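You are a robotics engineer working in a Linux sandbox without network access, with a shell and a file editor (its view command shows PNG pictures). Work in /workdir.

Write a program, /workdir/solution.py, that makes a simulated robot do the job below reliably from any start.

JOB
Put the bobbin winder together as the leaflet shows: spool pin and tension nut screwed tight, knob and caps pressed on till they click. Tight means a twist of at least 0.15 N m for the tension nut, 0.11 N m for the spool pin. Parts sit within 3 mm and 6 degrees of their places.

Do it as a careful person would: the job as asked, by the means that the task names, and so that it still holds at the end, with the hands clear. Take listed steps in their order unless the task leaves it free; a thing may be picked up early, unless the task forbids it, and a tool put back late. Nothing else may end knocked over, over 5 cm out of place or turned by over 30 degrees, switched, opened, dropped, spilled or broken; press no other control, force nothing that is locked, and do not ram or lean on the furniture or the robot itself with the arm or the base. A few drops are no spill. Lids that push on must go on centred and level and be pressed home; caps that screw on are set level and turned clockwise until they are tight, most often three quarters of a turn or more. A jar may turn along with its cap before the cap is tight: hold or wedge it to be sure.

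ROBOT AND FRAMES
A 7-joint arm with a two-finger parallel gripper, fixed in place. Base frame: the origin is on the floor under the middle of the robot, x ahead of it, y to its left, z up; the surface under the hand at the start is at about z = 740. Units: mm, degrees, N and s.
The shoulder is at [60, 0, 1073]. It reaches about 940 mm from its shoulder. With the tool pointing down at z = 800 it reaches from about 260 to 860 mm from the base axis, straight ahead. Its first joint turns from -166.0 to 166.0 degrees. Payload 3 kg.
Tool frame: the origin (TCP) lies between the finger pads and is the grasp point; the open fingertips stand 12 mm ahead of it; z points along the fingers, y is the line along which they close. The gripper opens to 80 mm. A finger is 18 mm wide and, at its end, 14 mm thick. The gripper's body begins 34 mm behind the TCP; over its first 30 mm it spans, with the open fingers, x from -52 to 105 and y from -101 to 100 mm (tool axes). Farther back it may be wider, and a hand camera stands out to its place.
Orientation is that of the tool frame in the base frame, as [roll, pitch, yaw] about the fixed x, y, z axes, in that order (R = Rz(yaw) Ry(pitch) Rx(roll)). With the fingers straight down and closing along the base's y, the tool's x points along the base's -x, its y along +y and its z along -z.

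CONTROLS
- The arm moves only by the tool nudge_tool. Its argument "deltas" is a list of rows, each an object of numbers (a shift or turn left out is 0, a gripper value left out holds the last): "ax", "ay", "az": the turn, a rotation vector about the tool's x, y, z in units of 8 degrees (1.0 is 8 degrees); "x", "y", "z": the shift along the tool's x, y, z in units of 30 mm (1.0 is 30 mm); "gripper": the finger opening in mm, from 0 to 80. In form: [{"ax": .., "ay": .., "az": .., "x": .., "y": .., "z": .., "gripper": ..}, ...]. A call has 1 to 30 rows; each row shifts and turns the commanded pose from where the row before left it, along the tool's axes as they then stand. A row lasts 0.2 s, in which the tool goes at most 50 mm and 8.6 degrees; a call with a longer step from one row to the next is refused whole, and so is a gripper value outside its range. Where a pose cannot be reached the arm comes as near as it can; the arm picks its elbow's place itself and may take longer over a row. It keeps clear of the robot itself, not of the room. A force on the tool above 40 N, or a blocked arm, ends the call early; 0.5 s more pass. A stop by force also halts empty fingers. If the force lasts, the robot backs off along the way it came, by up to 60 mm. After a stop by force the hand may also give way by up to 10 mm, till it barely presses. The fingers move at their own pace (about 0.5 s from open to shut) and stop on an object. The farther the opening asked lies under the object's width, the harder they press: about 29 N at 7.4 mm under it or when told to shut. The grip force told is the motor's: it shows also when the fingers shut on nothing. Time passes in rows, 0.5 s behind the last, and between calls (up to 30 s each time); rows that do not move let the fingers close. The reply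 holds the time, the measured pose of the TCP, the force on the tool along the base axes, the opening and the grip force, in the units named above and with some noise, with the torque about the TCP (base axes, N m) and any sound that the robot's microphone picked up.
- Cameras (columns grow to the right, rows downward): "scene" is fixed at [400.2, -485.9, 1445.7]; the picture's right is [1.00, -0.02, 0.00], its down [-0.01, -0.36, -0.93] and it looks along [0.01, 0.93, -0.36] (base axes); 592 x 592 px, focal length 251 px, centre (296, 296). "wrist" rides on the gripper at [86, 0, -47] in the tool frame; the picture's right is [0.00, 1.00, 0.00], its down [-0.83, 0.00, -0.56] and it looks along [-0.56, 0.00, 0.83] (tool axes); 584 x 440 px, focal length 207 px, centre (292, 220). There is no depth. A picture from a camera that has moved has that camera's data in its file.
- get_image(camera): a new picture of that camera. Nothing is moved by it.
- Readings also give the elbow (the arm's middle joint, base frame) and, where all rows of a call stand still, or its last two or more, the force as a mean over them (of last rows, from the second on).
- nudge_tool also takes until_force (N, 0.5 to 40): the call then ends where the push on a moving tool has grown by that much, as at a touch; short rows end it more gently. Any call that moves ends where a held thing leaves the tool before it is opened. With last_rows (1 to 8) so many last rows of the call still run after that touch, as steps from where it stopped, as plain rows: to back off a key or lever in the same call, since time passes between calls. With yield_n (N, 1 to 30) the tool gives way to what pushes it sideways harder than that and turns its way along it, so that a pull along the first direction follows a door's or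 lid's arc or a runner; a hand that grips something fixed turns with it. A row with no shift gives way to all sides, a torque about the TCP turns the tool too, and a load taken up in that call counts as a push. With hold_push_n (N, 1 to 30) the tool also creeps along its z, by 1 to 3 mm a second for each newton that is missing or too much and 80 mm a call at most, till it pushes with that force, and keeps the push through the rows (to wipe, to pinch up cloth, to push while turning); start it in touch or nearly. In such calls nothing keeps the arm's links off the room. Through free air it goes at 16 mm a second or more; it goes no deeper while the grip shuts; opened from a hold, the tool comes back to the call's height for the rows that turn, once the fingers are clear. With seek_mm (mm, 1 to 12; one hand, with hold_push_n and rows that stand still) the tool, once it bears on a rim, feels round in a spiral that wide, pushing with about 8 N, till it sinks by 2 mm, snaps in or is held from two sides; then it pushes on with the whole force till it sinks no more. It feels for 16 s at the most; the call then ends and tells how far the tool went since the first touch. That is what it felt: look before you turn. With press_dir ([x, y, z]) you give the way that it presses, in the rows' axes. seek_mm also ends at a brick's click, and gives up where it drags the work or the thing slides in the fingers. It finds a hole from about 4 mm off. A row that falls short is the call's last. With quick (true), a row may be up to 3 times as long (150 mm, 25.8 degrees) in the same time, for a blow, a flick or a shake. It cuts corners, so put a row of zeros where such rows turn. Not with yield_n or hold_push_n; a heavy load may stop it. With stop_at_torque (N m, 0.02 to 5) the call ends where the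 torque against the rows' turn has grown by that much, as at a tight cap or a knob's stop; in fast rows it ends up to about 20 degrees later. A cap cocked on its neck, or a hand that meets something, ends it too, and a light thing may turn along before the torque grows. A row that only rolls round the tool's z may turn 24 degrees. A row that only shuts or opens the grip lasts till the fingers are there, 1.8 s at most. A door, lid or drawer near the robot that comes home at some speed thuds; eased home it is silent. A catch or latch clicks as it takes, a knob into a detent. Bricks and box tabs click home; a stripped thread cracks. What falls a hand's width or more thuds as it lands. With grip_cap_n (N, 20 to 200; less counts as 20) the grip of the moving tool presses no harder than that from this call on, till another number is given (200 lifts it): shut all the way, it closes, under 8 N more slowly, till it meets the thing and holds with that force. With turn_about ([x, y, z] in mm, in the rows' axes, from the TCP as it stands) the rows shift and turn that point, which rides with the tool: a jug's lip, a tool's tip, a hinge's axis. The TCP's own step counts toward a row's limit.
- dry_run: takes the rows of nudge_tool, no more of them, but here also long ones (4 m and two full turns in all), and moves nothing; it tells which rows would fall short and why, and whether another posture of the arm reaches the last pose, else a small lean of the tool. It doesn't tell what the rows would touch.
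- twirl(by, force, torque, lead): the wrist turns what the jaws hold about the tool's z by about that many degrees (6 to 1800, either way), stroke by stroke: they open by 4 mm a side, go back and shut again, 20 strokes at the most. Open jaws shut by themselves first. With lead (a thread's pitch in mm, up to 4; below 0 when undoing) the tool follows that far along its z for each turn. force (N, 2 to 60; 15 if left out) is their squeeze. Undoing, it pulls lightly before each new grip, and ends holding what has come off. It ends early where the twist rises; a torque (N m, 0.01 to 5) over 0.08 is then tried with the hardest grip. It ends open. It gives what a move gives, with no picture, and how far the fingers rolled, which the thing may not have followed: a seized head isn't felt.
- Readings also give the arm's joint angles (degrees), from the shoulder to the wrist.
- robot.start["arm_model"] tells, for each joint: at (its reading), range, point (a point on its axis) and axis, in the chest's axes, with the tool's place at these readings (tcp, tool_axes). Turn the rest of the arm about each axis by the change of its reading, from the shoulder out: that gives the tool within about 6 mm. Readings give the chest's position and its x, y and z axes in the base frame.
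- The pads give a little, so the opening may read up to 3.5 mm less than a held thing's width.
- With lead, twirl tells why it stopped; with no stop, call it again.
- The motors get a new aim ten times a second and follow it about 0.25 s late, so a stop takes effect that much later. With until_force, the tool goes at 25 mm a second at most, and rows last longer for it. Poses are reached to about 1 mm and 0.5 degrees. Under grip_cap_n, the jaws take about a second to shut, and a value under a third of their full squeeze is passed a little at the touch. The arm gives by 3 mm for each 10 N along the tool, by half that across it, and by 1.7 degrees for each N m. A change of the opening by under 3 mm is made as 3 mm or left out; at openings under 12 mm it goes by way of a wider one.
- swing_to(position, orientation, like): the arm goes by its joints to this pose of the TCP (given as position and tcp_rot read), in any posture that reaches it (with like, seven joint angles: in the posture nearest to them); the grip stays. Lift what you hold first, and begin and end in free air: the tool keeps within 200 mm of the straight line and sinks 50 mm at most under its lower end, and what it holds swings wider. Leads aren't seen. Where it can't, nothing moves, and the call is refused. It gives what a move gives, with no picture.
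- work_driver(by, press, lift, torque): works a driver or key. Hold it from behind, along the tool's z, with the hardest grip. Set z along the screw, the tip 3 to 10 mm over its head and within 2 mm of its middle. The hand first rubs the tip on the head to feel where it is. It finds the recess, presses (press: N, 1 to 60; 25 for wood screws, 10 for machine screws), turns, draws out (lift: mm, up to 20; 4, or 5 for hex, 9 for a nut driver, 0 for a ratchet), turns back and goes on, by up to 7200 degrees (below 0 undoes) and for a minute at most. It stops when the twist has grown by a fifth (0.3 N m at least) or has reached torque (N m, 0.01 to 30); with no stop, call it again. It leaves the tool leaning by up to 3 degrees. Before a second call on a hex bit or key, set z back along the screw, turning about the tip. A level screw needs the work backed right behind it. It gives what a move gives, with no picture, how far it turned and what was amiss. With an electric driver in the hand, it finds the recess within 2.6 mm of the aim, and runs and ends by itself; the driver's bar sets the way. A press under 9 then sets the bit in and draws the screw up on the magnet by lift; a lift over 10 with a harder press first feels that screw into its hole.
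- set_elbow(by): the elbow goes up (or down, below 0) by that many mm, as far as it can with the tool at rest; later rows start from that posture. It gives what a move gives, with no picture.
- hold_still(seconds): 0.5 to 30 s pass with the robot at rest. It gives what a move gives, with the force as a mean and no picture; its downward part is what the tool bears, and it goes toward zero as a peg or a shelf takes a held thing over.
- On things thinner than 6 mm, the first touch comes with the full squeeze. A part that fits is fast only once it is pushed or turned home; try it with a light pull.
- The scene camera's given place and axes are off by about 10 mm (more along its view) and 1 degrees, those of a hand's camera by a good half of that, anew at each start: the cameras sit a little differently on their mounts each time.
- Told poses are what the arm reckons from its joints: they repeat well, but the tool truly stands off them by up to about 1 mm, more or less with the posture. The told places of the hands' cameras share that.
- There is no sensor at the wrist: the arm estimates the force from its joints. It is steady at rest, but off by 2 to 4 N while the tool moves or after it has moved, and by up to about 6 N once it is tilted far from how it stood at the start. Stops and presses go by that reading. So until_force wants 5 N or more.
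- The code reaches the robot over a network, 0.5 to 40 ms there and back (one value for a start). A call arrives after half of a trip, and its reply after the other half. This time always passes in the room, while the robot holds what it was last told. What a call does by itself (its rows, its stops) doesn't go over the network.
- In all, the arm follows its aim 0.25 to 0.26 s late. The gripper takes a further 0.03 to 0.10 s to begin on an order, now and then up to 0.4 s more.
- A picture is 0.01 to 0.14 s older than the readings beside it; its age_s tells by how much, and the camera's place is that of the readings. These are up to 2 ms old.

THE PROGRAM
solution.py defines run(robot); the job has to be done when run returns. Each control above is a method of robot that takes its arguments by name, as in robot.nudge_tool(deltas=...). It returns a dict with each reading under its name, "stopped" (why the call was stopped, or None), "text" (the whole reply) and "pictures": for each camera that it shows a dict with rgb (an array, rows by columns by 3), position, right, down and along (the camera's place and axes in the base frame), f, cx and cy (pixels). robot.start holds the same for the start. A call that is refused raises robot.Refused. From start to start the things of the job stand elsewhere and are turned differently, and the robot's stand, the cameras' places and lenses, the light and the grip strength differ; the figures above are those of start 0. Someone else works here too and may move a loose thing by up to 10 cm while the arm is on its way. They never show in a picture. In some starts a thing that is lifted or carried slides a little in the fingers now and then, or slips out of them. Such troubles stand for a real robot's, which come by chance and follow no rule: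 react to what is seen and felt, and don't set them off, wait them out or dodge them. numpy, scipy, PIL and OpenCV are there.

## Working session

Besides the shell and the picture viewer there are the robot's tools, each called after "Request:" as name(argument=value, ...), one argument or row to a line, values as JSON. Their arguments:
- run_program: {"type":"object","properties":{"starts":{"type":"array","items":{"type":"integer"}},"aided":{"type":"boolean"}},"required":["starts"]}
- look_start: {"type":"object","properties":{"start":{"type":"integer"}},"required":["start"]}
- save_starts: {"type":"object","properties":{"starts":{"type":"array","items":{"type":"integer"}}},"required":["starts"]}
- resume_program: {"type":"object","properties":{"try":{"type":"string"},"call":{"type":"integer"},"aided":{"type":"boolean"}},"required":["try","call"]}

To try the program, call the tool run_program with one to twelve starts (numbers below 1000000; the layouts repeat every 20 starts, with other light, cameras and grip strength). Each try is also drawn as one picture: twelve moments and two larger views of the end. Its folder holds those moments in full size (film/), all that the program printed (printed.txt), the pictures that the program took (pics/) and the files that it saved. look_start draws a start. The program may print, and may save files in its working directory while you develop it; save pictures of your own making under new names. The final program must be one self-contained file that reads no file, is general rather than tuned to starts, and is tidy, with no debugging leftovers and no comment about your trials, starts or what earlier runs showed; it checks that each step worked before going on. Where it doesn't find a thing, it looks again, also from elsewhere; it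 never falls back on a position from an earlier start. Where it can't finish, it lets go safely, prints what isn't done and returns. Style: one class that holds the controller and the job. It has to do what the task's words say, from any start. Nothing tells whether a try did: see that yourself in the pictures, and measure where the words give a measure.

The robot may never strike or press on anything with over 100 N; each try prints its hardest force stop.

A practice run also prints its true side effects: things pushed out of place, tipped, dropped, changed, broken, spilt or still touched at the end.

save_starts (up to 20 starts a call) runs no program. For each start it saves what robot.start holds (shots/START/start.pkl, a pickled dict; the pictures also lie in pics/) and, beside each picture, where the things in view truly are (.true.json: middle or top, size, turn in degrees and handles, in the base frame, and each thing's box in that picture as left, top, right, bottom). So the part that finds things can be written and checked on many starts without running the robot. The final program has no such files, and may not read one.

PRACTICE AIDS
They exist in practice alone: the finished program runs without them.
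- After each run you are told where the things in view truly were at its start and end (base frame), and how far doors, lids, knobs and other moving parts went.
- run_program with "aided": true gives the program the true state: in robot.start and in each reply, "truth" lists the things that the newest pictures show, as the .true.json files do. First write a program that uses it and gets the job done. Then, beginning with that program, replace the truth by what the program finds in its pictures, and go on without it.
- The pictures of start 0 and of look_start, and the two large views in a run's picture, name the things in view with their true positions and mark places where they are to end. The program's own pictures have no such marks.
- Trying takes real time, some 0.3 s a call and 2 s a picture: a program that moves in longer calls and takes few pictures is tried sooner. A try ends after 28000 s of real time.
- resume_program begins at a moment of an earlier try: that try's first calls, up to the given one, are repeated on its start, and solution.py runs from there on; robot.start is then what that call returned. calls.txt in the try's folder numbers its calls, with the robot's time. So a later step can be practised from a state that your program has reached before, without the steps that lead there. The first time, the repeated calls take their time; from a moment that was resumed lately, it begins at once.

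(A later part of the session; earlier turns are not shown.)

```bash
cd /workdir; cmp solution.py old/final_035.py && echo same; grep -n "SPOOL_CAP\|spool cap\|SPOOL \|SPOOL=\|felt" src/b_model.py; sed -n 1,140p src/b_model.py
cat > dev/probe_press.py <<'EOF'
import numpy as np
def run(robot):
    def show(tag,o):
        print(tag,'z %.2f'%o['position'][2],'xy',np.round(o['position'][:2],1),'F',o['contact_force'],'mean',o.get('mean force'),'heard',o.get('heard'),'stop',(o['stopped'] or '')[:60])
    def truth():
        o=robot.get_image(camera='wrist')
        for t in o.get('truth') or []:
            if 'spool' in t['name'] or 'felt' in t['name']: print('   ',{k:v for k,v in t.items() if k!='box'})
    o=robot.start; show('start',o); z0=o['position'][2]
    truth()
    for depth in (14,17,19,21,24,28):
        n=int(depth/1.5)+1
        o=robot.nudge_tool(deltas=[{'z':depth/n/30}]*n+[{'x':0.0}]*4); show('press %d'%depth,o)
        n=int(depth/5)+1
        o=robot.nudge_tool(deltas=[{'z':-depth/n/30}]*n); show('  back',o)
        d=z0-o['position'][2]; n=int(abs(d)/5)+1
        o=robot.nudge_tool(deltas=[{'z':-d/n/30}]*n+[{'x':0.0}]*2); show('  glide',o)
        truth()
EOF
cp dev/probe_press.py solution.py
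```

```text
same
49:    "spool felt": shape(
69:    "spool cap": shape(
107:    leaflet_step("spool felt", STUD, 76, 16.4, 34),
109:    leaflet_step("spool cap", STUD, 76, 66.4, 68.4, "press"),


# ---------------------------------------------------------------------------- the kit
# Kit frame: origin on the board under the middle of the winder's base plate,
# x along the plate (to the right when facing the leaflet), y toward the leaflet, z up.

BOARD_Z = 748.0
TABLE = -8.0
PLATE = 20.0
PLATE_HALF = vec(110, 55)
PLATE_CORNER = 16.5
PLATE_FILLET = 4.0
MAT = ((-277, -161), (277, 168))
TABLE_BOX = ((-2000, -2000, -500), (2000, 2000, TABLE))
BOARD_BOX = ((-245, -105, -50), (245, 355, 0))
PLATE_BOX = ((-110, -55, -50), (110, 55, PLATE))
PLATE_BOX_WITH_PLAY = ((-112.5, -57.5, -50), (112.5, 57.5, PLATE))
RAIL_BOX = ((-63, 101, -50), (102, 109, 10))
NEIGHBOUR_BOXES = (((-900, -140, -50), (-362, 400, 45)), ((325, -100, -50), (900, 400, 40)))
FLAT_THINGS = np.array([TABLE_BOX, BOARD_BOX, PLATE_BOX_WITH_PLAY, RAIL_BOX, *NEIGHBOUR_BOXES], float)
LEAFLET = pose((0, 152.5, 4), turn((1, 0, 0), 60))
LEAFLET_CORNERS = ((-210, 0), (210, 302))
SLOPING_THINGS = np.array([((-212, -3, -150), (212, 305, 0)), ((-900, 0, -200), (-370, 330, -40))], float)


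def shape(*profile, **traits):
    """A solid of revolution. Its profile runs from bottom to top as (radius, height) pairs."""
    profile = np.array(profile, float)
    traits = dict(at=vec(0, 0, 0), extras=(), reversible=False, bore=None) | traits
    return SimpleNamespace(profile=profile, radius=profile[:, 0].max(), height=profile[:, 1].max(), **traits)


AXLE = shape((0, 0), (10.9, 0), (10.9, 3.8), (5, 3.8), (5, 37), (4, 38), (0, 38), at=vec(60, 0, PLATE))
SPINDLE_POST = shape((0, 0), (6.5, 0), (6.5, 3.8), (3, 3.8), (3, 21), (2, 22), (0, 22), at=vec(2.8, 0, PLATE))
TENSION_POST = shape((0, 0), (8, 0), (8, 23.7), (3, 23.7), (3, 61), (2, 62), (0, 62), at=vec(-40, -25, PLATE))
STUD = shape((0, 0), (3, 0), (3, 9.8), (2.2, 10.5), (0, 10.5), at=vec(-80, 20, PLATE))
POSTS = (AXLE, SPINDLE_POST, TENSION_POST, STUD)
CRANK_PIN = shape((0, 0), (3, 0), (3, 13), (2, 14), (0, 14), at=vec(34, 0, 12))
PEGS = [shape((0, 0), (3, 0), (3, 7), (0, 7), at=vec(x, y, 0))
        for x, y in ((-105, 105), (-165, 80), (160, 0), (160, -65))]

# The parts, the most distinctive first. rests: the tilts at which one lies still on a flat top. The pads take it
# between the heights of band, where it is girth wide; from above, with the TCP at the height grip.
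# bore: the radius of the hole by which it is told from others, or its bottom from its top.
PARTS = {
    "drive wheel": shape(
        (0, 12), (5.2, 12), (5.2, 0), (45, 0), (45, 12), (13, 12), (13, 25), (5.2, 25), (5.2, 13), (0, 13),
        extras=(CRANK_PIN,), colour="white", rests=(0,), band=(13, 25), girth=26, grip=25.5),
    "spool felt": shape(
        (0, 2), (3.3, 2), (3.3, 0), (20, 0), (20, 5), (3.3, 5), (3.3, 2.5), (0, 2.5),
        reversible=True, colour="red", rests=(0,), band=(0, 5), girth=40, grip=12.5),
    "spool": shape(
        (0, 20), (4.4, 20), (4.4, 0), (16, 0), (16, 3), (15.1, 3), (15.1, 42), (16, 42), (16, 45), (4.4, 45),
        (4.4, 25), (0, 25),
        reversible=True, colour="orange with white", rests=(0, 90), band=(12, 45), girth=32, grip=36),
    "crank knob": shape(
        (0, 14), (3.2, 14), (3.2, 0), (6.8, 0), (6.8, 15.4), (9.3, 19.7), (9.3, 30.2), (8.5, 32.2), (6.5, 33), (0, 33),
        colour="red", rests=(0, 83, 180), band=(20, 31), girth=18.6, grip=28),
    "winder spindle": shape(
        (0, 18), (3.3, 18), (3.3, 0), (12, 0), (12, 12), (7.9, 12), (7.9, 25.6), (3, 25.6), (3, 39), (2, 40), (0, 40),
        colour="brass or black", rests=(0, 90, 107), band=(13, 25.6), girth=16, grip=25.5),
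    "tension nut": shape(
        (0, 7), (3.2, 7), (3.2, 0), (8, 0), (8, 4), (12.2, 4), (12.2, 14), (3.2, 14), (3.2, 8), (0, 8),
        colour="brass", rests=(0, 90, 180), band=(4, 14), girth=25, grip=14),
    "hub cap": shape(
        (0, 10), (5.2, 10), (5.2, 0), (10.9, 0), (10.9, 9.8), (10.7, 10), (10.9, 10.4), (10.9, 12.6), (10.5, 13.7),
        (0, 14),
        bore=5.2, colour="black", rests=(0, 90), band=(0, 13), girth=22, grip=14),
    "spool cap": shape(
        (0, 10), (3.2, 10), (3.2, 0), (11.9, 0), (11.9, 9.8), (11.7, 10), (11.9, 10.4), (11.9, 12.6), (11.5, 13.7),
        (0, 14),
        bore=3.2, colour="white", rests=(0, 90), band=(0, 13), girth=24, grip=14),
    "spool pin": shape(
        (0, 10), (3.2, 10), (3.2, 0), (9.8, 0), (10.9, 1.1), (10.9, 15.3), (9.8, 16.4), (3, 16.4), (3, 75), (2, 76),
        (0, 76),
        colour="grey", rests=(0, 98), band=(24, 66), girth=6, grip=50),
    "bobbin": shape(
        (0, 5), (3.3, 5), (3.3, 0), (12.6, 0), (12.6, 0.8), (4.4, 0.8), (4.4, 10.2), (12.6, 10.2), (12.6, 11),
        (3.3, 11), (3.3, 6), (0, 6),
        reversible=True, bore=3.3, colour="grey", rests=(0, 90), band=(0, 11), girth=25, grip=13.5),
    "tension disc": shape(
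        (0, 0), (13, 0), (13, 1.5), (7, 3.5), (3.3, 3.5), (3.3, 0.5), (0, 0.5),
        reversible=True, bore=3.3, colour="grey", rests=(0,), band=(0, 2), girth=26, grip=12),
    "tension spring": shape(
        (0, 7), (4.8, 7), (4.8, 0), (6.3, 0), (6.3, 14.7), (4.8, 14.7), (4.8, 8), (0, 8),
        reversible=True, colour="grey", rests=(0, 90), band=(0, 14.5), girth=12.6, grip=14),
}


def leaflet_step(name, post, entry, seat, rest=None, finish=None):
    """Heights over the plate of a part's bottom: where it meets its post, where it ends, where it is let go."""
    return SimpleNamespace(name=name, part=PARTS[name], post=post, entry=entry, seat=seat, rest=rest or seat,
                           finish=finish)


STEPS = (
    leaflet_step("drive wheel", AXLE, 38, 3.8),
    leaflet_step("hub cap", AXLE, 38, 28.8, 30.8, "press"),
    leaflet_step("winder spindle", SPINDLE_POST, 22, 3.8),
    leaflet_step("bobbin", SPINDLE_POST, 43.8, 29.4),
    leaflet_step("crank knob", CRANK_PIN, 29.8, 15.8, 17.8, "press"),
    leaflet_step("tension disc", TENSION_POST, 62, 23.7),
    leaflet_step("tension disc", TENSION_POST, 62, 27.2),
    leaflet_step("tension spring", TENSION_POST, 62, 30.7),
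    leaflet_step("tension nut", TENSION_POST, 62, 45.7, 50.9, "screw by the rim"),
    leaflet_step("spool pin", STUD, 10.5, 0, 6, "screw by the shaft"),
    leaflet_step("spool felt", STUD, 76, 16.4, 34),
    leaflet_step("spool", STUD, 76, 21.4),
    leaflet_step("spool cap", STUD, 76, 66.4, 68.4, "press"),
)
WHEEL, KNOB = STEPS[0], STEPS[4]
WHEEL_FACE = PLATE + WHEEL.seat + CRANK_PIN.at[2]

# ---------------------------------------------------------------------------- the hand

CAMERA = vec(86, 0, -47)
FINGERTIP = 12.0
FINGER_BOXES = 6
CORNERS = grid(*[[0, 1]] * 3).reshape(8, 3)


def hand_axes(yaw, lean=0.0):
    """Tool axes with the camera facing along yaw; a positive lean swings the fingertips that way."""
    return turn(UP, yaw) @ turn((0, -1, 0), lean) @ DOWN


def yaw_of(tool):
    """The way that the camera would face if the hand swung back to straight down."""
    return heading(-upright_to(-tool.axes[:, 2]).T @ tool.axes[:, 0])


def hand_boxes(width):
    """The hand as boxes in the tool frame: rows of lowest and highest corners, the fingers first."""
    w = width / 2
    finger = [((-9, w, -6), (9, w + 14.5, FINGERTIP)),
              ((-10, w + 7, -15), (10, w + 21, -6)),
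              ((-10.5, w + 11, -34), (10.5, w + 27, -15))]
    other = [((a[0], -b[1], a[2]), (b[0], -a[1], b[2])) for a, b in finger]
    body = [((-19, -101, -45), (19, 101, -34)),
            ((-35, -104, -128), (35, 104, -45)),
```

Request:
resume_program(
  try="035_start26635",
  call=734,
  aided=true,
)

```text
start 26635: the program ran to its end; ended at 1423 s after 25 calls; force stops 2, the hardest at 44 N; side effects: none; picture: runs/036_start26635/film.png
truly, at the start (base frame, mm): drive wheel middle [615.0, 339.0, 761.0], turned -45.0 degrees; winder spindle middle [488.0, 255.0, 768.0], turned -45.0 degrees; steel bobbin middle [467.0, 194.0, 745.0], turned 94.0 degrees; tension disc middle [467.0, 516.0, 760.0], turned -45.0 degrees; tension disc middle [506.0, 477.0, 760.0], turned -45.0 degrees; tension spring middle [425.0, 525.0, 755.0], turned -118.0 degrees; spool felt middle [548.0, 434.0, 760.0], turned -45.0 degrees; orange spool middle [395.0, 303.0, 770.0], turned 103.0 degrees; hub cap middle [526.0, 147.0, 747.0], turned -5.0 degrees; crank knob middle [534.0, 301.0, 764.0], turned 135.0 degrees; tension nut middle [295.0, 517.0, 755.0], turned 56.0 degrees; spool pin middle [385.0, 619.0, 756.0], turned 173.0 degrees; spool cap middle [283.0, 648.0, 747.0], turned -28.0 degrees; folded green t-shirt middle [746.0, 138.0, 771.0], turned -44.0 degrees; folded grey t-shirt middle [750.0, 148.0, 750.0], turned -46.0 degrees
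truly, at the end (base frame, mm): drive wheel middle [464.0, 372.0, 785.0], turned -44.0 degrees; winder spindle middle [422.0, 411.0, 792.0], turned 157.0 degrees; steel bobbin middle [423.0, 411.0, 803.0], turned -146.0 degrees; tension disc middle [375.0, 423.0, 794.0], turned 48.0 degrees; tension disc middle [375.0, 423.0, 797.0], turned 18.0 degrees; spool felt middle [376.0, 482.0, 787.0], turned 15.0 degrees; orange spool middle [377.0, 484.0, 812.0], turned 135.0 degrees; tension nut middle [375.0, 423.0, 821.0], turned -37.0 degrees; spool cap middle [377.0, 483.0, 842.0], turned -80.0 degrees; winder base middle [421.0, 413.0, 789.0], turned -44.0 degrees; work board middle [510.0, 502.0, 749.0], turned -45.0 degrees; winder leaflet middle [598.0, 590.0, 881.0], turned -45.0 degrees; thread wax middle [161.0, 703.0, 750.0], turned 135.0 degrees; green spool middle [206.0, 747.0, 762.0], turned 135.0 degrees; yellow bobbin middle [117.0, 658.0, 745.0], turned 135.0 degrees; green bobbin middle [72.0, 614.0, 745.0], turned 135.0 degrees
xy [376.  482.8] F [0.3, -0.1, -1.0] mean None heard None stop 
  glide z 866.00 xy [376.  482.9] F [0.2, -0.1, -1.1] mean [0.12, -0.13, -1.11] heard None stop 
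    {'name': 'spool felt', 'centre': [376.0, 482.0, 787.0], 'size': [40.0, 40.0, 5.0], 'yaw': 15.0, 'tilt': 0, 'foot_top_z': [784.0, 789.0]}
    {'name': 'orange spool', 'centre': [377.0, 483.0, 812.0], 'size': [32.0, 32.0, 45.0], 'yaw': 135.0, 'tilt': 0, 'foot_top_z': [789.0, 834.0]}
    {'name': 'spool pin', 'centre': [377.0, 483.0, 806.0], 'size': [22.0, 22.0, 76.0], 'yaw': 72.0, 'tilt': 0, 'foot_top_z': [768.0, 844.0]}
    {'name': 'spool cap', 'centre': [377.0, 483.0, 842.0], 'size': [24.0, 24.0, 14.0], 'yaw': -80.0, 'tilt': 0, 'foot_top_z': [835.0, 849.0]}
press 24 z 861.00 xy [376.5 483.9] F [-1.7, -1.9, 6.0] mean None heard None stop stopped in row 18: the force on the tool passed its limit at
  back z 884.80 xy [376.4 483.5] F [0.9, -0.9, 1.0] mean None heard None stop 
  glide z 865.90 xy [376.5 483.5] F [0.8, -1.1, 0.1] mean [0.67, -1.16, 0.0] heard None stop 
    {'name': 'spool felt', 'centre': [376.0, 482.0, 787.0], 'size': [40.0, 40.0, 5.0], 'yaw': 15.0, 'tilt': 0, 'foot_top_z': [784.0, 789.0]}
    {'name': 'orange spool', 'centre': [377.0, 483.0, 812.0], 'size': [32.0, 32.0, 45.0], 'yaw': 135.0, 'tilt': 0, 'foot_top_z': [789.0, 834.0]}
    {'name': 'spool pin', 'centre': [377.0, 483.0, 806.0], 'size': [22.0, 22.0, 76.0], 'yaw': 72.0, 'tilt': 0, 'foot_top_z': [768.0, 844.0]}
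    {'name': 'spool cap', 'centre': [377.0, 483.0, 842.0], 'size': [24.0, 24.0, 14.0], 'yaw': -80.0, 'tilt': 0, 'foot_top_z': [835.0, 849.0]}
press 28 z 861.20 xy [377.7 484.8] F [-1.1, -2.3, 4.3] mean None heard None stop stopped in row 16: the force on the tool passed its limit at
  back z 888.60 xy [377.  484.4] F [1.0, -0.1, 0.7] mean None heard None stop 
  glide z 866.00 xy [376.9 484.6] F [-0.4, -0.6, 0.4] mean [-0.39, -0.6, 0.33] heard None stop 
    {'name': 'spool felt', 'centre': [376.0, 482.0, 787.0], 'size': [40.0, 40.0, 5.0], 'yaw': 15.0, 'tilt': 0, 'foot_top_z': [784.0, 789.0]}
    {'name': 'orange spool', 'centre': [377.0, 484.0, 812.0], 'size': [32.0, 32.0, 45.0], 'yaw': 135.0, 'tilt': 0, 'foot_top_z': [789.0, 834.0]}
    {'name': 'spool pin', 'centre': [377.0, 483.0, 806.0], 'size': [22.0, 22.0, 76.0], 'yaw': 72.0, 'tilt': 0, 'foot_top_z': [768.0, 844.0]}
    {'name': 'spool cap', 'centre': [377.0, 483.0, 842.0], 'size': [24.0, 24.0, 14.0], 'yaw': -80.0, 'tilt': 0, 'foot_top_z': [835.0, 849.0]}
```

```bash
cd /workdir; cat runs/036_start26635/printed.txt | grep -v "^    " | cut -c1-200; grep "spool cap" runs/036_start26635/printed.txt | cut -c1-200
```

```text
start z 866.00 xy [376.5 482.6] F [-0.1, -0.3, 0.1] mean [-0.16, -0.14, 0.11] heard None stop 
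press 14 z 861.80 xy [377.  482.8] F [-2.7, -8.6, 21.2] mean [-2.64, -8.38, 21.06] heard None stop 
  back z 866.20 xy [376.7 482.3] F [-0.3, -0.9, -0.7] mean None heard None stop 
  glide z 866.20 xy [376.7 482.4] F [-0.1, -0.7, -0.5] mean [-0.19, -0.76, -0.47] heard None stop 
press 17 z 860.80 xy [376.8 482.5] F [-5.3, -9.8, 24.8] mean [-4.99, -9.96, 24.78] heard snap stop 
  back z 866.00 xy [376.5 482.1] F [0.2, 0.1, -0.9] mean None heard None stop 
  glide z 866.00 xy [376.6 482.2] F [0.3, 0.0, -0.7] mean [0.24, -0.01, -0.76] heard None stop 
press 19 z 860.90 xy [376.8 482.3] F [-5.2, -10.5, 28.8] mean [-5.43, -10.96, 28.83] heard None stop 
  back z 865.90 xy [375.8 482.4] F [0.4, -0.5, -1.1] mean None heard None stop 
  glide z 865.80 xy [375.9 482.5] F [0.3, -0.7, -0.9] mean [0.27, -0.67, -1.16] heard None stop 
press 21 z 860.70 xy [376.2 483.1] F [-7.0, -12.2, 33.7] mean [-7.16, -12.55, 33.76] heard None stop 
  back z 866.10 xy [376.  482.8] F [0.3, -0.1, -1.0] mean None heard None stop 
  glide z 866.00 xy [376.  482.9] F [0.2, -0.1, -1.1] mean [0.12, -0.13, -1.11] heard None stop 
press 24 z 861.00 xy [376.5 483.9] F [-1.7, -1.9, 6.0] mean None heard None stop stopped in row 18: the force on the tool passed its limit at
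  back z 884.80 xy [376.4 483.5] F [0.9, -0.9, 1.0] mean None heard None stop 
  glide z 865.90 xy [376.5 483.5] F [0.8, -1.1, 0.1] mean [0.67, -1.16, 0.0] heard None stop 
press 28 z 861.20 xy [377.7 484.8] F [-1.1, -2.3, 4.3] mean None heard None stop stopped in row 16: the force on the tool passed its limit at
  back z 888.60 xy [377.  484.4] F [1.0, -0.1, 0.7] mean None heard None stop 
  glide z 866.00 xy [376.9 484.6] F [-0.4, -0.6, 0.4] mean [-0.39, -0.6, 0.33] heard None stop 
    {'name': 'spool cap', 'centre': [376.0, 482.0, 843.0], 'size': [24.0, 24.0, 14.0], 'yaw': -80.0, 'tilt': 0, 'foot_top_z': [836.0, 850.0]}
    {'name': 'spool cap', 'centre': [377.0, 482.0, 843.0], 'size': [24.0, 24.0, 14.0], 'yaw': -80.0, 'tilt': 0, 'foot_top_z': [836.0, 850.0]}
    {'name': 'spool cap', 'centre': [377.0, 482.0, 842.0], 'size': [24.0, 24.0, 14.0], 'yaw': -80.0, 'tilt': 0, 'foot_top_z': [835.0, 849.0]}
    {'name': 'spool cap', 'centre': [377.0, 482.0, 842.0], 'size': [24.0, 24.0, 14.0], 'yaw': -80.0, 'tilt': 0, 'foot_top_z': [835.0, 849.0]}
    {'name': 'spool cap', 'centre': [377.0, 483.0, 842.0], 'size': [24.0, 24.0, 14.0], 'yaw': -80.0, 'tilt': 0, 'foot_top_z': [835.0, 849.0]}
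    {'name': 'spool cap', 'centre': [377.0, 483.0, 842.0], 'size': [24.0, 24.0, 14.0], 'yaw': -80.0, 'tilt': 0, 'foot_top_z': [835.0, 849.0]}
    {'name': 'spool cap', 'centre': [377.0, 483.0, 842.0], 'size': [24.0, 24.0, 14.0], 'yaw': -80.0, 'tilt': 0, 'foot_top_z': [835.0, 849.0]}
```

```bash
cd /workdir; cat > dev/probe_pull.py <<'EOF'
import numpy as np
def run(robot):
    def show(tag,o):
        print(tag,'z %.2f'%o['position'][2],'xy',np.round(o['position'][:2],1),'F',o['contact_force'],'mean',o.get('mean force'),'w',o['width'],'heard',o.get('heard'),'stop',(o['stopped'] or '')[:40])
    def truth():
        o=robot.get_image(camera='wrist')
        for t in o.get('truth') or []:
            if t['name'] in('spool cap',): print('   ',t['centre'],t['foot_top_z'],t['tilt'])
    def dz(d,pace,still=2,**k):
        n=int(abs(d)/pace)+1
        return robot.nudge_tool(deltas=[{'z':-d/n/30}]*n+[{'x':0.0}]*still,**k)
    o=robot.start; show('start',o); z0=o['position'][2]
    o=dz(10,5); show('up',o)
    o=robot.nudge_tool(deltas=[{'gripper':38.},{'x':0.}]); truth()
    o=dz(850.5-o['position'][2],3); show('down',o)
    o=robot.nudge_tool(deltas=[{'gripper':0.},{'x':0.},{'x':0.}]); show('grip',o)
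    for i in range(8):
        o=dz(1.2,0.6,4); show('pull',o); truth()
EOF
cp dev/probe_pull.py solution.py
```

```text
(no output)
```

Request:
resume_program(
  try="035_start26635",
  call=752,
  aided=true,
)

```text
start 26635: the program ran to its end; ended at 1445 s after 21 calls; force stops 2, the hardest at 42 N; side effects: bw keeper is still touched; picture: runs/037_start26635/film.png
truly, at the start (base frame, mm): drive wheel middle [615.0, 339.0, 761.0], turned -45.0 degrees; winder spindle middle [488.0, 255.0, 768.0], turned -45.0 degrees; steel bobbin middle [467.0, 194.0, 745.0], turned 94.0 degrees; tension disc middle [467.0, 516.0, 760.0], turned -45.0 degrees; tension disc middle [506.0, 477.0, 760.0], turned -45.0 degrees; tension spring middle [425.0, 525.0, 755.0], turned -118.0 degrees; spool felt middle [548.0, 434.0, 760.0], turned -45.0 degrees; orange spool middle [395.0, 303.0, 770.0], turned 103.0 degrees; hub cap middle [526.0, 147.0, 747.0], turned -5.0 degrees; crank knob middle [534.0, 301.0, 764.0], turned 135.0 degrees; tension nut middle [295.0, 517.0, 755.0], turned 56.0 degrees; spool pin middle [385.0, 619.0, 756.0], turned 173.0 degrees; spool cap middle [283.0, 648.0, 747.0], turned -28.0 degrees; folded green t-shirt middle [746.0, 138.0, 771.0], turned -44.0 degrees; folded grey t-shirt middle [750.0, 148.0, 750.0], turned -46.0 degrees
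truly, at the end (base frame, mm): drive wheel middle [463.0, 373.0, 786.0], turned -43.0 degrees; winder spindle middle [421.0, 413.0, 795.0], turned 157.0 degrees; steel bobbin middle [422.0, 412.0, 806.0], turned -145.0 degrees; tension disc middle [373.0, 423.0, 798.0], turned 49.0 degrees; tension disc middle [373.0, 424.0, 801.0], turned 18.0 degrees; spool felt middle [374.0, 483.0, 792.0], turned 16.0 degrees; orange spool middle [375.0, 484.0, 817.0], turned 135.0 degrees; hub cap middle [463.0, 373.0, 806.0], turned -23.0 degrees; tension nut middle [374.0, 423.0, 825.0], turned -36.0 degrees; spool cap middle [376.0, 483.0, 849.0], turned -78.0 degrees; winder base middle [419.0, 414.0, 792.0], turned -43.0 degrees; work board middle [510.0, 503.0, 749.0], turned -45.0 degrees; winder leaflet middle [598.0, 590.0, 881.0], turned -45.0 degrees; thread wax middle [161.0, 703.0, 750.0], turned 135.0 degrees; green spool middle [206.0, 747.0, 762.0], turned 135.0 degrees; yellow bobbin middle [117.0, 658.0, 745.0], turned 135.0 degrees
start z 866.30 xy [376.5 481.9] F [-0.3, -0.2, 0.1] mean [-0.37, -0.18, 0.12] w 0.0 heard None stop 
up z 876.30 xy [376.4 481.4] F [-0.8, -0.6, -0.4] mean [-0.8, -0.63, -0.32] w 0.0 heard None stop 
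    [377.0, 483.0, 843.0] [836.0, 850.0] 0
down z 850.80 xy [376.5 481.4] F [0.9, -0.4, 0.0] mean [0.83, -0.56, -0.3] w 37.9 heard None stop 
grip z 850.60 xy [376.9 481.5] F [3.3, -1.3, -0.4] mean [2.57, -1.05, -0.14] w 23.1 heard None stop 
pull z 850.60 xy [376.8 481.5] F [3.8, -0.8, -2.4] mean [3.77, -0.67, -2.52] w 23.1 heard None stop 
    [377.0, 483.0, 843.0] [836.0, 850.0] 0
pull z 850.60 xy [376.7 481.4] F [3.9, -0.2, -4.6] mean [3.93, -0.18, -4.49] w 23.1 heard None stop 
    [377.0, 483.0, 843.0] [836.0, 850.0] 0
pull z 851.00 xy [376.6 481.2] F [0.3, -1.3, -8.9] mean [0.38, -0.75, -8.39] w 23.1 heard None stop 
    [376.0, 483.0, 844.0] [837.0, 851.0] 0
pull z 851.60 xy [376.2 480.8] F [2.0, -3.0, -10.4] mean [1.92, -3.23, -10.41] w 23.1 heard None stop 
    [376.0, 483.0, 844.0] [837.0, 851.0] 0
pull z 853.00 xy [376.9 481.1] F [2.4, -3.4, -10.4] mean [2.07, -3.41, -10.52] w 23.1 heard None stop 
    [377.0, 483.0, 845.0] [838.0, 853.0] 0
pull z 854.30 xy [376.8 481.1] F [1.6, -3.1, -10.6] mean [1.62, -2.96, -10.56] w 23.1 heard None stop 
    [377.0, 483.0, 847.0] [840.0, 854.0] 1
pull z 855.50 xy [377.1 481.2] F [1.3, -3.7, -11.5] mean [1.66, -3.75, -11.33] w 23.1 heard None stop 
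    [377.0, 483.0, 848.0] [841.0, 855.0] 1
pull z 856.20 xy [376.6 481.2] F [1.8, -3.9, -11.3] mean [1.86, -4.02, -11.32] w 23.1 heard None stop 
    [376.0, 483.0, 849.0] [841.0, 856.0] 2
```

Request:
resume_program(
  try="035_start43397",
  call=785,
  aided=true,
)

```text
start 43397: the program ran to its end; ended at 1493 s after 21 calls; force stops 3, the hardest at 44 N; side effects: bw keeper is still touched; picture: runs/038_start43397/film.png
truly, at the start (base frame, mm): drive wheel middle [615.0, 269.0, 761.0], turned -45.0 degrees; winder spindle middle [465.0, 181.0, 768.0], turned 149.0 degrees; steel bobbin middle [480.0, 122.0, 750.0], turned 152.0 degrees; tension disc middle [467.0, 445.0, 760.0], turned -45.0 degrees; tension disc middle [506.0, 407.0, 760.0], turned -45.0 degrees; tension spring middle [422.0, 518.0, 755.0], turned 4.0 degrees; spool felt middle [548.0, 363.0, 760.0], turned -45.0 degrees; orange spool middle [156.0, 450.0, 762.0], turned -84.0 degrees; hub cap middle [321.0, 282.0, 751.0], turned 118.0 degrees; crank knob middle [435.0, 211.0, 757.0], turned -50.0 degrees; tension nut middle [272.0, 369.0, 755.0], turned -37.0 degrees; spool pin middle [353.0, 500.0, 756.0], turned 85.0 degrees; spool cap middle [295.0, 517.0, 755.0], turned 115.0 degrees; winder base middle [421.0, 343.0, 789.0], turned -45.0 degrees; work board middle [509.0, 431.0, 749.0], turned -45.0 degrees; winder leaflet middle [597.0, 519.0, 881.0], turned -45.0 degrees
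truly, at the end (base frame, mm): drive wheel middle [462.0, 302.0, 787.0], turned -44.0 degrees; winder spindle middle [420.0, 342.0, 796.0], turned -127.0 degrees; steel bobbin middle [421.0, 341.0, 807.0], turned -91.0 degrees; tension disc middle [373.0, 353.0, 802.0], turned 36.0 degrees; tension disc middle [373.0, 353.0, 799.0], turned 57.0 degrees; spool felt middle [374.0, 414.0, 794.0], turned -21.0 degrees; orange spool middle [375.0, 412.0, 819.0], turned -109.0 degrees; hub cap middle [462.0, 302.0, 806.0], turned 98.0 degrees; crank knob middle [487.0, 278.0, 801.0], turned -47.0 degrees; tension nut middle [373.0, 352.0, 826.0], turned 24.0 degrees; spool cap middle [376.0, 412.0, 850.0], turned 119.0 degrees; winder base middle [418.0, 344.0, 793.0], turned -44.0 degrees; work board middle [510.0, 432.0, 749.0], turned -45.0 degrees; winder leaflet middle [597.0, 519.0, 881.0], turned -45.0 degrees; thread wax middle [161.0, 632.0, 750.0], turned 135.0 degrees; green spool middle [206.0, 677.0, 762.0], turned 135.0 degrees
start z 867.10 xy [375.9 411.4] F [-1.9, 1.1, 0.6] mean [-1.89, 1.06, 0.6] w 0.0 heard None stop 
up z 877.40 xy [375.6 410.9] F [-1.1, -0.6, 1.3] mean [-1.04, -0.65, 1.09] w 0.0 heard None stop 
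    [375.0, 411.0, 843.0] [836.0, 850.0] 0
down z 850.40 xy [375.9 410.7] F [-0.6, 0.8, 1.4] mean [-0.57, 0.79, 1.26] w 38.0 heard None stop 
grip z 850.60 xy [375.8 410.7] F [-0.7, 0.7, 1.7] mean [-0.62, 0.73, 1.6] w 22.5 heard None stop 
pull z 850.60 xy [375.9 410.6] F [0.0, 1.1, -2.3] mean [-0.17, 0.97, 0.1] w 22.3 heard None stop 
    [375.0, 411.0, 843.0] [836.0, 850.0] 0
pull z 850.90 xy [375.9 410.4] F [-0.5, -0.3, -5.1] mean [-0.48, 0.01, -4.95] w 22.3 heard None stop 
    [375.0, 411.0, 843.0] [836.0, 851.0] 0
pull z 852.10 xy [376.2 410. ] F [1.5, -1.3, -5.9] mean [1.39, -1.32, -6.04] w 22.3 heard None stop 
    [376.0, 411.0, 845.0] [837.0, 852.0] 0
pull z 852.80 xy [376.5 410.6] F [2.2, -2.3, -8.8] mean [2.19, -2.36, -8.71] w 22.3 heard None stop 
    [376.0, 411.0, 845.0] [838.0, 853.0] 1
pull z 854.50 xy [375.5 410.6] F [2.1, -1.9, -9.5] mean [2.22, -1.97, -9.65] w 22.3 heard None stop 
    [375.0, 412.0, 847.0] [840.0, 854.0] 1
pull z 855.70 xy [375.7 410.5] F [1.5, -1.4, -9.7] mean [1.49, -1.41, -9.7] w 22.3 heard None stop 
    [375.0, 411.0, 848.0] [841.0, 855.0] 1
pull z 856.30 xy [375.7 410.9] F [2.1, -1.8, -9.7] mean [2.16, -1.96, -9.87] w 22.3 heard None stop 
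    [375.0, 412.0, 849.0] [841.0, 856.0] 1
pull z 857.80 xy [376.  410.8] F [1.3, -1.5, -9.4] mean [1.37, -1.64, -9.55] w 22.5 heard None stop 
    [376.0, 412.0, 850.0] [843.0, 858.0] 2
```

```bash
cd /workdir; for s in 640 8171 88847 654316; do echo == $s; n=$(grep -n twirl runs/035_start$s/calls.txt | tail -1 | cut -d: -f1); grep twirl runs/035_start$s/calls.txt | awk '{printf "%s ",$1}'; echo; sed -n "$n,$((n+32))p" runs/035_start$s/calls.txt | awk '{printf "%s %s %s | ", $1,$2,substr($4,1,3)}'; echo; done
```

```text
== 640
461 462 463 464 566 567 568 
568 1175.7 twi | 569 1177.3 nud | 570 1178.6 nud | 571 1178.7 dry | 572 1181.2 nud | 573 1181.2 get | 574 1181.3 dry | 575 1183.9 nud | 576 1183.9 get | 577 1185.4 dry | 578 1185.5 dry | 579 1185.5 dry | 580 1186.7 nud | 581 1187.8 nud | 582 1191.8 nud | 583 1193.1 nud | 584 1194.2 nud | 585 1197.4 nud | 586 1198.5 nud | 587 1200.5 nud | 588 1202.2 nud | 589 1203.3 nud | 590 1204.5 nud | 591 1205.6 nud | 592 1205.7 dry | 593 1207.0 nud | 594 1211.0 nud | 595 1212.1 nud | 596 1212.1 get | 597 1212.2 dry | 598 1214.8 nud | 599 1215.9 nud | 600 1215.9 get | 
== 8171
532 533 534 601 602 603 
603 1171.2 twi | 604 1172.9 nud | 605 1174.2 nud | 606 1174.3 dry | 607 1176.8 nud | 608 1176.8 get | 609 1176.9 dry | 610 1179.4 nud | 611 1179.4 get | 612 1181.0 dry | 613 1181.0 dry | 614 1181.1 dry | 615 1182.2 nud | 616 1183.3 nud | 617 1187.2 nud | 618 1188.5 nud | 619 1191.7 nud | 620 1192.8 nud | 621 1193.9 nud | 622 1195.0 nud | 623 1196.1 nud | 624 1197.2 nud | 625 1201.0 nud | 626 1202.1 nud | 627 1203.2 nud | 628 1204.5 nud | 629 1204.6 dry | 630 1205.9 nud | 631 1209.8 nud | 632 1210.9 nud | 633 1211.0 get | 634 1211.0 dry | 635 1213.5 nud | 
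== 88847
563 564 565 635 636 637 
637 1250.8 twi | 638 1252.5 nud | 639 1253.9 nud | 640 1253.9 dry | 641 1256.4 nud | 642 1256.4 get | 643 1256.5 dry | 644 1259.0 nud | 645 1259.0 get | 646 1260.5 dry | 647 1260.5 dry | 648 1260.5 dry | 649 1261.8 nud | 650 1263.0 nud | 651 1267.1 nud | 652 1268.4 nud | 653 1269.5 nud | 654 1270.6 nud | 655 1273.5 nud | 656 1274.7 nud | 657 1275.8 nud | 658 1276.9 nud | 659 1278.0 nud | 660 1280.3 nud | 661 1282.0 nud | 662 1282.9 nud | 663 1284.0 nud | 664 1285.5 nud | 665 1285.6 dry | 666 1286.9 nud | 667 1290.8 nud | 668 1292.0 nud | 669 1292.0 get | 
== 654316
664 665 666 770 771 772 
772 1416.9 twi | 773 1418.6 nud | 774 1420.0 nud | 775 1420.0 dry | 776 1422.5 nud | 777 1422.5 get | 778 1422.5 dry | 779 1425.1 nud | 780 1425.1 get | 781 1426.5 dry | 782 1426.6 dry | 783 1426.6 dry | 784 1427.7 nud | 785 1428.8 nud | 786 1433.0 nud | 787 1434.3 nud | 788 1435.4 nud | 789 1436.5 nud | 790 1437.6 nud | 791 1438.7 nud | 792 1441.8 nud | 793 1443.0 nud | 794 1444.1 nud | 795 1445.2 nud | 796 1447.3 nud | 797 1448.8 nud | 798 1450.0 nud | 799 1451.1 nud | 800 1452.2 nud | 801 1452.2 dry | 802 1453.5 nud | 803 1457.5 nud | 804 1458.3 set | 
```

```bash
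cd /workdir; cat > dev/probe_twist.py <<'EOF'
import numpy as np
from scipy.spatial.transform import Rotation
def run(robot):
    o=robot.start; R=Rotation.from_euler('xyz',o['tcp_rot'],degrees=True).as_matrix()
    name='spool pin' if R[2,2]>-0.9 else 'tension nut'
    R0=R
    def show(tag,o):
        p=robot.get_image(camera='wrist'); t={t['name']:t for t in p.get('truth') or []}
        Rn=Rotation.from_euler('xyz',o['tcp_rot'],degrees=True).as_matrix()
        turn=np.degrees(Rotation.from_matrix(Rn@R0.T).as_rotvec())[2]
        print('%-5s hand %6.1f Tz %5.2f w %.1f part %s base %s %s'%(tag,turn,o['wrist_torque'][2],o['width'],t.get(name,{}).get('yaw'),t.get('winder base',{}).get('yaw'),o.get('heard') or ''))
    print(name); show('start',o)
    o=robot.nudge_tool(deltas=[{'gripper':36.},{'x':0.},{'x':0.}]); show('open',o)
    o=robot.nudge_tool(deltas=[{'gripper':0.},{'x':0.},{'x':0.}]); show('grip',o)
    def turn(a):
        v=R.T@np.array([0,0,a])/8/2
        return robot.nudge_tool(deltas=[dict(ax=v[0],ay=v[1],az=v[2])]*2+[{'x':0.}]*2)
    for i in range(11): show('ccw',turn(3))
    for i in range(15): show('cw',turn(-3))
EOF
cp dev/probe_twist.py solution.py
```

```text
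(no output)
```

Request:
resume_program(
  try="035_start640",
  call=588,
  aided=true,
)

```text
start 640: the program ran to its end; ended at 1241 s after 57 calls; force stops 1, the hardest at 40 N; side effects: bw pin is still touched; picture: runs/039_start640/film.png
truly, at the start (base frame, mm): drive wheel middle [544.0, 269.0, 761.0], turned -45.0 degrees; winder spindle middle [417.0, 184.0, 768.0], turned -45.0 degrees; steel bobbin middle [265.0, 295.0, 753.0], turned 166.0 degrees; tension disc middle [396.0, 445.0, 760.0], turned -45.0 degrees; tension disc middle [435.0, 407.0, 760.0], turned -45.0 degrees; tension spring middle [240.0, 429.0, 755.0], turned -136.0 degrees; spool felt middle [477.0, 363.0, 760.0], turned -45.0 degrees; orange spool middle [165.0, 306.0, 755.0], turned -47.0 degrees; hub cap middle [347.0, 173.0, 747.0], turned -78.0 degrees; crank knob middle [463.0, 230.0, 764.0], turned 135.0 degrees; tension nut middle [255.0, 478.0, 755.0], turned -111.0 degrees; spool pin middle [207.0, 399.0, 756.0], turned -138.0 degrees; spool cap middle [152.0, 518.0, 747.0], turned 56.0 degrees; winder base middle [350.0, 343.0, 789.0], turned -45.0 degrees; work board middle [438.0, 431.0, 749.0], turned -45.0 degrees; winder leaflet middle [526.0, 519.0, 881.0], turned -45.0 degrees
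truly, at the end (base frame, mm): drive wheel middle [393.0, 300.0, 785.0], turned -42.0 degrees; winder spindle middle [351.0, 339.0, 792.0], turned 47.0 degrees; steel bobbin middle [351.0, 339.0, 803.0], turned -53.0 degrees; tension disc middle [302.0, 350.0, 794.0], turned 60.0 degrees; tension disc middle [302.0, 350.0, 797.0], turned 51.0 degrees; tension spring middle [302.0, 350.0, 806.0], turned -13.0 degrees; spool felt middle [478.0, 363.0, 760.0], turned -45.0 degrees; orange spool middle [165.0, 306.0, 755.0], turned -47.0 degrees; hub cap middle [393.0, 300.0, 804.0], turned -22.0 degrees; crank knob middle [418.0, 278.0, 801.0], turned 172.0 degrees; tension nut middle [302.0, 349.0, 821.0], turned -128.0 degrees; spool pin middle [303.0, 410.0, 806.0], turned 145.0 degrees; winder base middle [349.0, 341.0, 789.0], turned -43.0 degrees; work board middle [439.0, 432.0, 749.0], turned -45.0 degrees; winder leaflet middle [527.0, 519.0, 881.0], turned -45.0 degrees; thread wax middle [91.0, 632.0, 750.0], turned 135.0 degrees
spool pin
start hand    0.0 Tz -0.04 w 20.7 part 151.0 base -43.0 
open  hand   -0.5 Tz -0.18 w 36.0 part 151.0 base -43.0 
grip  hand   -0.6 Tz -0.25 w 20.7 part 151.0 base -43.0 
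ccw   hand    2.4 Tz -0.20 w 20.7 part 154.0 base -43.0 
ccw   hand    5.5 Tz -0.16 w 20.7 part 157.0 base -43.0 
ccw   hand    8.6 Tz -0.25 w 20.7 part 160.0 base -43.0 
ccw   hand   11.6 Tz -0.34 w 20.7 part 163.0 base -43.0 
ccw   hand   14.5 Tz -0.24 w 20.7 part 166.0 base -43.0 
ccw   hand   17.6 Tz -0.22 w 20.7 part 169.0 base -43.0 
ccw   hand   20.5 Tz -0.16 w 20.7 part 172.0 base -43.0 
ccw   hand   23.8 Tz -0.05 w 20.7 part 175.0 base -43.0 
ccw   hand   26.8 Tz  0.00 w 20.7 part 178.0 base -43.0 
ccw   hand   29.8 Tz -0.16 w 20.7 part -179.0 base -43.0 
ccw   hand   32.5 Tz -0.12 w 20.7 part -176.0 base -43.0 
cw    hand   29.9 Tz -0.02 w 20.7 part -179.0 base -43.0 
cw    hand   27.0 Tz -0.15 w 20.7 part 178.0 base -43.0 
cw    hand   23.9 Tz -0.06 w 20.7 part 175.0 base -43.0 
cw    hand   20.8 Tz -0.33 w 20.7 part 172.0 base -43.0 
cw    hand   17.9 Tz -0.24 w 20.7 part 169.0 base -43.0 
cw    hand   14.6 Tz -0.09 w 20.7 part 166.0 base -43.0 
cw    hand   11.9 Tz -0.38 w 20.7 part 163.0 base -43.0 
cw    hand    8.8 Tz -0.02 w 20.7 part 160.0 base -43.0 
cw    hand    5.8 Tz  0.11 w 20.7 part 157.0 base -43.0 
cw    hand    3.0 Tz  0.16 w 20.7 part 154.0 base -43.0 
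cw    hand    0.1 Tz -0.01 w 20.7 part 152.0 base -43.0 
cw    hand   -3.0 Tz -0.03 w 20.7 part 149.0 base -43.0 
cw    hand   -5.8 Tz  0.07 w 20.7 part 146.0 base -43.0 
cw    hand   -9.0 Tz -0.13 w 20.7 part 145.0 base -43.0 
cw    hand  -12.0 Tz  0.00 w 20.7 part 145.0 base -43.0
```

Request:
resume_program(
  try="035_start640",
  call=464,
  aided=true,
)

```text
start 640: the program ran to its end; ended at 892 s after 57 calls; force stops 1, the hardest at 40 N; side effects: bw nut is still touched; picture: runs/040_start640/film.png
truly, at the start (base frame, mm): drive wheel middle [544.0, 269.0, 761.0], turned -45.0 degrees; winder spindle middle [417.0, 184.0, 768.0], turned -45.0 degrees; steel bobbin middle [265.0, 295.0, 753.0], turned 166.0 degrees; tension disc middle [396.0, 445.0, 760.0], turned -45.0 degrees; tension disc middle [435.0, 407.0, 760.0], turned -45.0 degrees; tension spring middle [240.0, 429.0, 755.0], turned -136.0 degrees; spool felt middle [477.0, 363.0, 760.0], turned -45.0 degrees; orange spool middle [165.0, 306.0, 755.0], turned -47.0 degrees; hub cap middle [347.0, 173.0, 747.0], turned -78.0 degrees; crank knob middle [463.0, 230.0, 764.0], turned 135.0 degrees; tension nut middle [255.0, 478.0, 755.0], turned -111.0 degrees; spool pin middle [207.0, 399.0, 756.0], turned -138.0 degrees; spool cap middle [152.0, 518.0, 747.0], turned 56.0 degrees; winder base middle [350.0, 343.0, 789.0], turned -45.0 degrees; work board middle [438.0, 431.0, 749.0], turned -45.0 degrees; winder leaflet middle [526.0, 519.0, 881.0], turned -45.0 degrees
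truly, at the end (base frame, mm): drive wheel middle [392.0, 300.0, 785.0], turned -42.0 degrees; winder spindle middle [351.0, 339.0, 792.0], turned 46.0 degrees; steel bobbin middle [351.0, 339.0, 803.0], turned -53.0 degrees; tension disc middle [302.0, 350.0, 794.0], turned 60.0 degrees; tension disc middle [302.0, 350.0, 797.0], turned 51.0 degrees; tension spring middle [302.0, 351.0, 806.0], turned -14.0 degrees; spool felt middle [478.0, 363.0, 760.0], turned -45.0 degrees; orange spool middle [165.0, 306.0, 755.0], turned -47.0 degrees; hub cap middle [392.0, 300.0, 804.0], turned -22.0 degrees; crank knob middle [418.0, 277.0, 801.0], turned 172.0 degrees; tension nut middle [302.0, 350.0, 821.0], turned -139.0 degrees; spool pin middle [207.0, 400.0, 756.0], turned -142.0 degrees; spool cap middle [152.0, 518.0, 747.0], turned 56.0 degrees; winder base middle [348.0, 341.0, 789.0], turned -43.0 degrees; work board middle [439.0, 432.0, 749.0], turned -45.0 degrees; winder leaflet middle [526.0, 519.0, 881.0], turned -45.0 degrees
tension nut
start hand    0.0 Tz -0.09 w 38.8 part -129.0 base -43.0 
open  hand    0.0 Tz -0.10 w 35.7 part -129.0 base -43.0 
grip  hand    0.1 Tz -0.04 w 23.5 part -129.0 base -43.0 
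ccw   hand    2.7 Tz -0.16 w 23.5 part -128.0 base -43.0 
ccw   hand    5.8 Tz -0.01 w 23.5 part -125.0 base -43.0 
ccw   hand    8.8 Tz -0.04 w 23.5 part -123.0 base -43.0 
ccw   hand   11.9 Tz -0.03 w 23.5 part -119.0 base -43.0 
ccw   hand   14.9 Tz  0.11 w 23.5 part -116.0 base -43.0 
ccw   hand   17.9 Tz -0.03 w 23.5 part -113.0 base -43.0 
ccw   hand   20.8 Tz -0.08 w 23.5 part -110.0 base -43.0 
ccw   hand   23.9 Tz  0.07 w 23.5 part -107.0 base -43.0 
ccw   hand   27.2 Tz -0.02 w 23.5 part -104.0 base -43.0 
ccw   hand   29.9 Tz -0.15 w 23.5 part -101.0 base -43.0 
ccw   hand   33.0 Tz -0.13 w 23.5 part -98.0 base -43.0 
cw    hand   30.1 Tz  0.09 w 23.5 part -101.0 base -43.0 
cw    hand   27.2 Tz  0.21 w 23.5 part -104.0 base -43.0 
cw    hand   24.1 Tz -0.04 w 23.5 part -107.0 base -43.0 
cw    hand   21.1 Tz -0.12 w 23.5 part -110.0 base -43.0 
cw    hand   18.2 Tz -0.01 w 23.5 part -113.0 base -43.0 
cw    hand   15.5 Tz  0.06 w 23.5 part -116.0 base -43.0 
cw    hand   12.3 Tz  0.06 w 23.5 part -118.0 base -43.0 
cw    hand    9.4 Tz  0.17 w 23.5 part -121.0 base -43.0 
cw    hand    6.5 Tz  0.21 w 23.5 part -124.0 base -43.0 
cw    hand    3.5 Tz  0.37 w 23.5 part -127.0 base -43.0 
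cw    hand    0.6 Tz  0.37 w 23.5 part -129.0 base -43.0 
cw    hand   -2.4 Tz  0.28 w 23.5 part -132.0 base -43.0 
cw    hand   -5.4 Tz  0.40 w 23.5 part -134.0 base -43.0 
cw    hand   -8.3 Tz  0.32 w 23.5 part -137.0 base -43.0 
cw    hand  -11.2 Tz  0.54 w 23.5 part -139.0 base -43.0
```

```bash
cd /workdir; cat > dev/probe_twist.py <<'EOF'
import numpy as np
from scipy.spatial.transform import Rotation
def run(robot):
    o=robot.start; R=Rotation.from_euler('xyz',o['tcp_rot'],degrees=True).as_matrix()
    name='spool pin' if R[2,2]>-0.9 else 'tension nut'
    def yaw():
        p=robot.get_image(camera='wrist'); t={t['name']:t for t in p.get('truth') or []}
        return t[name]['yaw'], t.get('winder base',{}).get('yaw',0)
    y0,b0=yaw()
    def show(tag):
        T=[robot.nudge_tool(deltas=[{'x':0.}])['wrist_torque'][2] for _ in range(14)]
        y,b=yaw()
        print('%-4s part %+4.0f (base %+.0f) Tz %5.2f +- %.2f'%(tag,(y-y0+180)%360-180,b-b0,np.mean(T),np.std(T)/14**.5))
    print(name,o['width'])
    robot.nudge_tool(deltas=[{'gripper':36.},{'x':0.},{'x':0.}])
    robot.nudge_tool(deltas=[{'gripper':0.},{'x':0.},{'x':0.}])
    def turn(a,n=2):
        v=R.T@np.array([0,0,a])/8/n
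        return robot.nudge_tool(deltas=[dict(ax=v[0],ay=v[1],az=v[2])]*n+[{'x':0.}]*2)
    turn(36,12)
    for i in range(11): turn(-4); show('cw')
EOF
cp dev/probe_twist.py solution.py
```

```text
(no output)
```

Request:
resume_program(
  try="035_start640",
  call=588,
  aided=true,
)

```text
start 640: the program ran to its end; ended at 1337 s after 180 calls; force stops 0; side effects: bw pin is still touched; picture: runs/041_start640/film.png
truly, at the start (base frame, mm): drive wheel middle [544.0, 269.0, 761.0], turned -45.0 degrees; winder spindle middle [417.0, 184.0, 768.0], turned -45.0 degrees; steel bobbin middle [265.0, 295.0, 753.0], turned 166.0 degrees; tension disc middle [396.0, 445.0, 760.0], turned -45.0 degrees; tension disc middle [435.0, 407.0, 760.0], turned -45.0 degrees; tension spring middle [240.0, 429.0, 755.0], turned -136.0 degrees; spool felt middle [477.0, 363.0, 760.0], turned -45.0 degrees; orange spool middle [165.0, 306.0, 755.0], turned -47.0 degrees; hub cap middle [347.0, 173.0, 747.0], turned -78.0 degrees; crank knob middle [463.0, 230.0, 764.0], turned 135.0 degrees; tension nut middle [255.0, 478.0, 755.0], turned -111.0 degrees; spool pin middle [207.0, 399.0, 756.0], turned -138.0 degrees; spool cap middle [152.0, 518.0, 747.0], turned 56.0 degrees; winder base middle [350.0, 343.0, 789.0], turned -45.0 degrees; work board middle [438.0, 431.0, 749.0], turned -45.0 degrees; winder leaflet middle [526.0, 519.0, 881.0], turned -45.0 degrees
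truly, at the end (base frame, mm): drive wheel middle [393.0, 300.0, 785.0], turned -42.0 degrees; winder spindle middle [351.0, 339.0, 792.0], turned 47.0 degrees; steel bobbin middle [351.0, 339.0, 803.0], turned -53.0 degrees; tension disc middle [302.0, 350.0, 794.0], turned 60.0 degrees; tension disc middle [302.0, 350.0, 797.0], turned 51.0 degrees; tension spring middle [303.0, 351.0, 806.0], turned -13.0 degrees; spool felt middle [479.0, 363.0, 760.0], turned -45.0 degrees; orange spool middle [165.0, 306.0, 755.0], turned -47.0 degrees; hub cap middle [393.0, 300.0, 804.0], turned -22.0 degrees; crank knob middle [418.0, 278.0, 801.0], turned 172.0 degrees; tension nut middle [302.0, 350.0, 821.0], turned -128.0 degrees; spool pin middle [304.0, 410.0, 806.0], turned 145.0 degrees; winder base middle [349.0, 341.0, 789.0], turned -43.0 degrees; work board middle [439.0, 432.0, 749.0], turned -45.0 degrees; winder leaflet middle [527.0, 519.0, 881.0], turned -45.0 degrees; thread wax middle [91.0, 632.0, 750.0], turned 135.0 degrees
spool pin 20.7
cw   part  +33 (base +0) Tz -0.07 +- 0.00
cw   part  +28 (base +0) Tz -0.10 +- 0.00
cw   part  +24 (base +0) Tz -0.16 +- 0.00
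cw   part  +20 (base +0) Tz -0.11 +- 0.00
cw   part  +17 (base +0) Tz -0.19 +- 0.00
cw   part  +12 (base +0) Tz -0.11 +- 0.00
cw   part   +9 (base +0) Tz -0.11 +- 0.00
cw   part   +5 (base +0) Tz  0.06 +- 0.00
cw   part   +1 (base +0) Tz -0.11 +- 0.01
cw   part   -3 (base +0) Tz -0.06 +- 0.01
cw   part   -6 (base +0) Tz  0.02 +- 0.01
```

Request:
resume_program(
  try="035_start8171",
  call=625,
  aided=true,
)

```text
start 8171: the program ran to its end; ended at 1331 s after 180 calls; force stops 0; side effects: bw pin is still touched; picture: runs/042_start8171/film.png
truly, at the start (base frame, mm): drive wheel middle [544.0, 410.0, 761.0], turned -45.0 degrees; winder spindle middle [417.0, 325.0, 768.0], turned -45.0 degrees; steel bobbin middle [454.0, 284.0, 753.0], turned -45.0 degrees; tension disc middle [396.0, 587.0, 760.0], turned -45.0 degrees; tension disc middle [435.0, 548.0, 760.0], turned -45.0 degrees; tension spring middle [326.0, 674.0, 755.0], turned 56.0 degrees; spool felt middle [477.0, 504.0, 760.0], turned -45.0 degrees; orange spool middle [288.0, 706.0, 770.0], turned -162.0 degrees; hub cap middle [568.0, 329.0, 747.0], turned 145.0 degrees; crank knob middle [365.0, 613.0, 757.0], turned 145.0 degrees; tension nut middle [269.0, 598.0, 755.0], turned -47.0 degrees; spool pin middle [195.0, 559.0, 756.0], turned 140.0 degrees; spool cap middle [307.0, 371.0, 753.0], turned -119.0 degrees; green bobbin middle [1.0, 684.0, 745.0], turned 135.0 degrees
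truly, at the end (base frame, mm): drive wheel middle [392.0, 443.0, 785.0], turned -45.0 degrees; winder spindle middle [352.0, 484.0, 792.0], turned 20.0 degrees; steel bobbin middle [352.0, 485.0, 803.0], turned 121.0 degrees; tension disc middle [304.0, 497.0, 794.0], turned 35.0 degrees; tension disc middle [304.0, 497.0, 797.0], turned 46.0 degrees; tension spring middle [305.0, 496.0, 806.0], turned 116.0 degrees; spool felt middle [479.0, 505.0, 760.0], turned -45.0 degrees; hub cap middle [392.0, 444.0, 804.0], turned 110.0 degrees; crank knob middle [416.0, 419.0, 801.0], turned 6.0 degrees; tension nut middle [304.0, 497.0, 821.0], turned -99.0 degrees; spool pin middle [307.0, 557.0, 806.0], turned 13.0 degrees; spool cap middle [305.0, 370.0, 751.0], turned -115.0 degrees; winder base middle [350.0, 486.0, 789.0], turned -45.0 degrees; work board middle [440.0, 574.0, 749.0], turned -45.0 degrees; winder leaflet middle [527.0, 661.0, 881.0], turned -45.0 degrees; thread wax middle [91.0, 774.0, 750.0], turned 135.0 degrees
spool pin 21.3
cw   part  +32 (base +0) Tz -0.03 +- 0.00
cw   part  +28 (base +0) Tz  0.14 +- 0.00
cw   part  +24 (base +0) Tz  0.04 +- 0.00
cw   part  +20 (base +0) Tz  0.05 +- 0.00
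cw   part  +16 (base +0) Tz  0.08 +- 0.00
cw   part  +12 (base +0) Tz -0.02 +- 0.00
cw   part   +8 (base +0) Tz -0.05 +- 0.00
cw   part   +4 (base +0) Tz  0.09 +- 0.00
cw   part   +0 (base +0) Tz -0.12 +- 0.01
cw   part   -4 (base +0) Tz -0.03 +- 0.01
cw   part   -7 (base +0) Tz -0.17 +- 0.00
```

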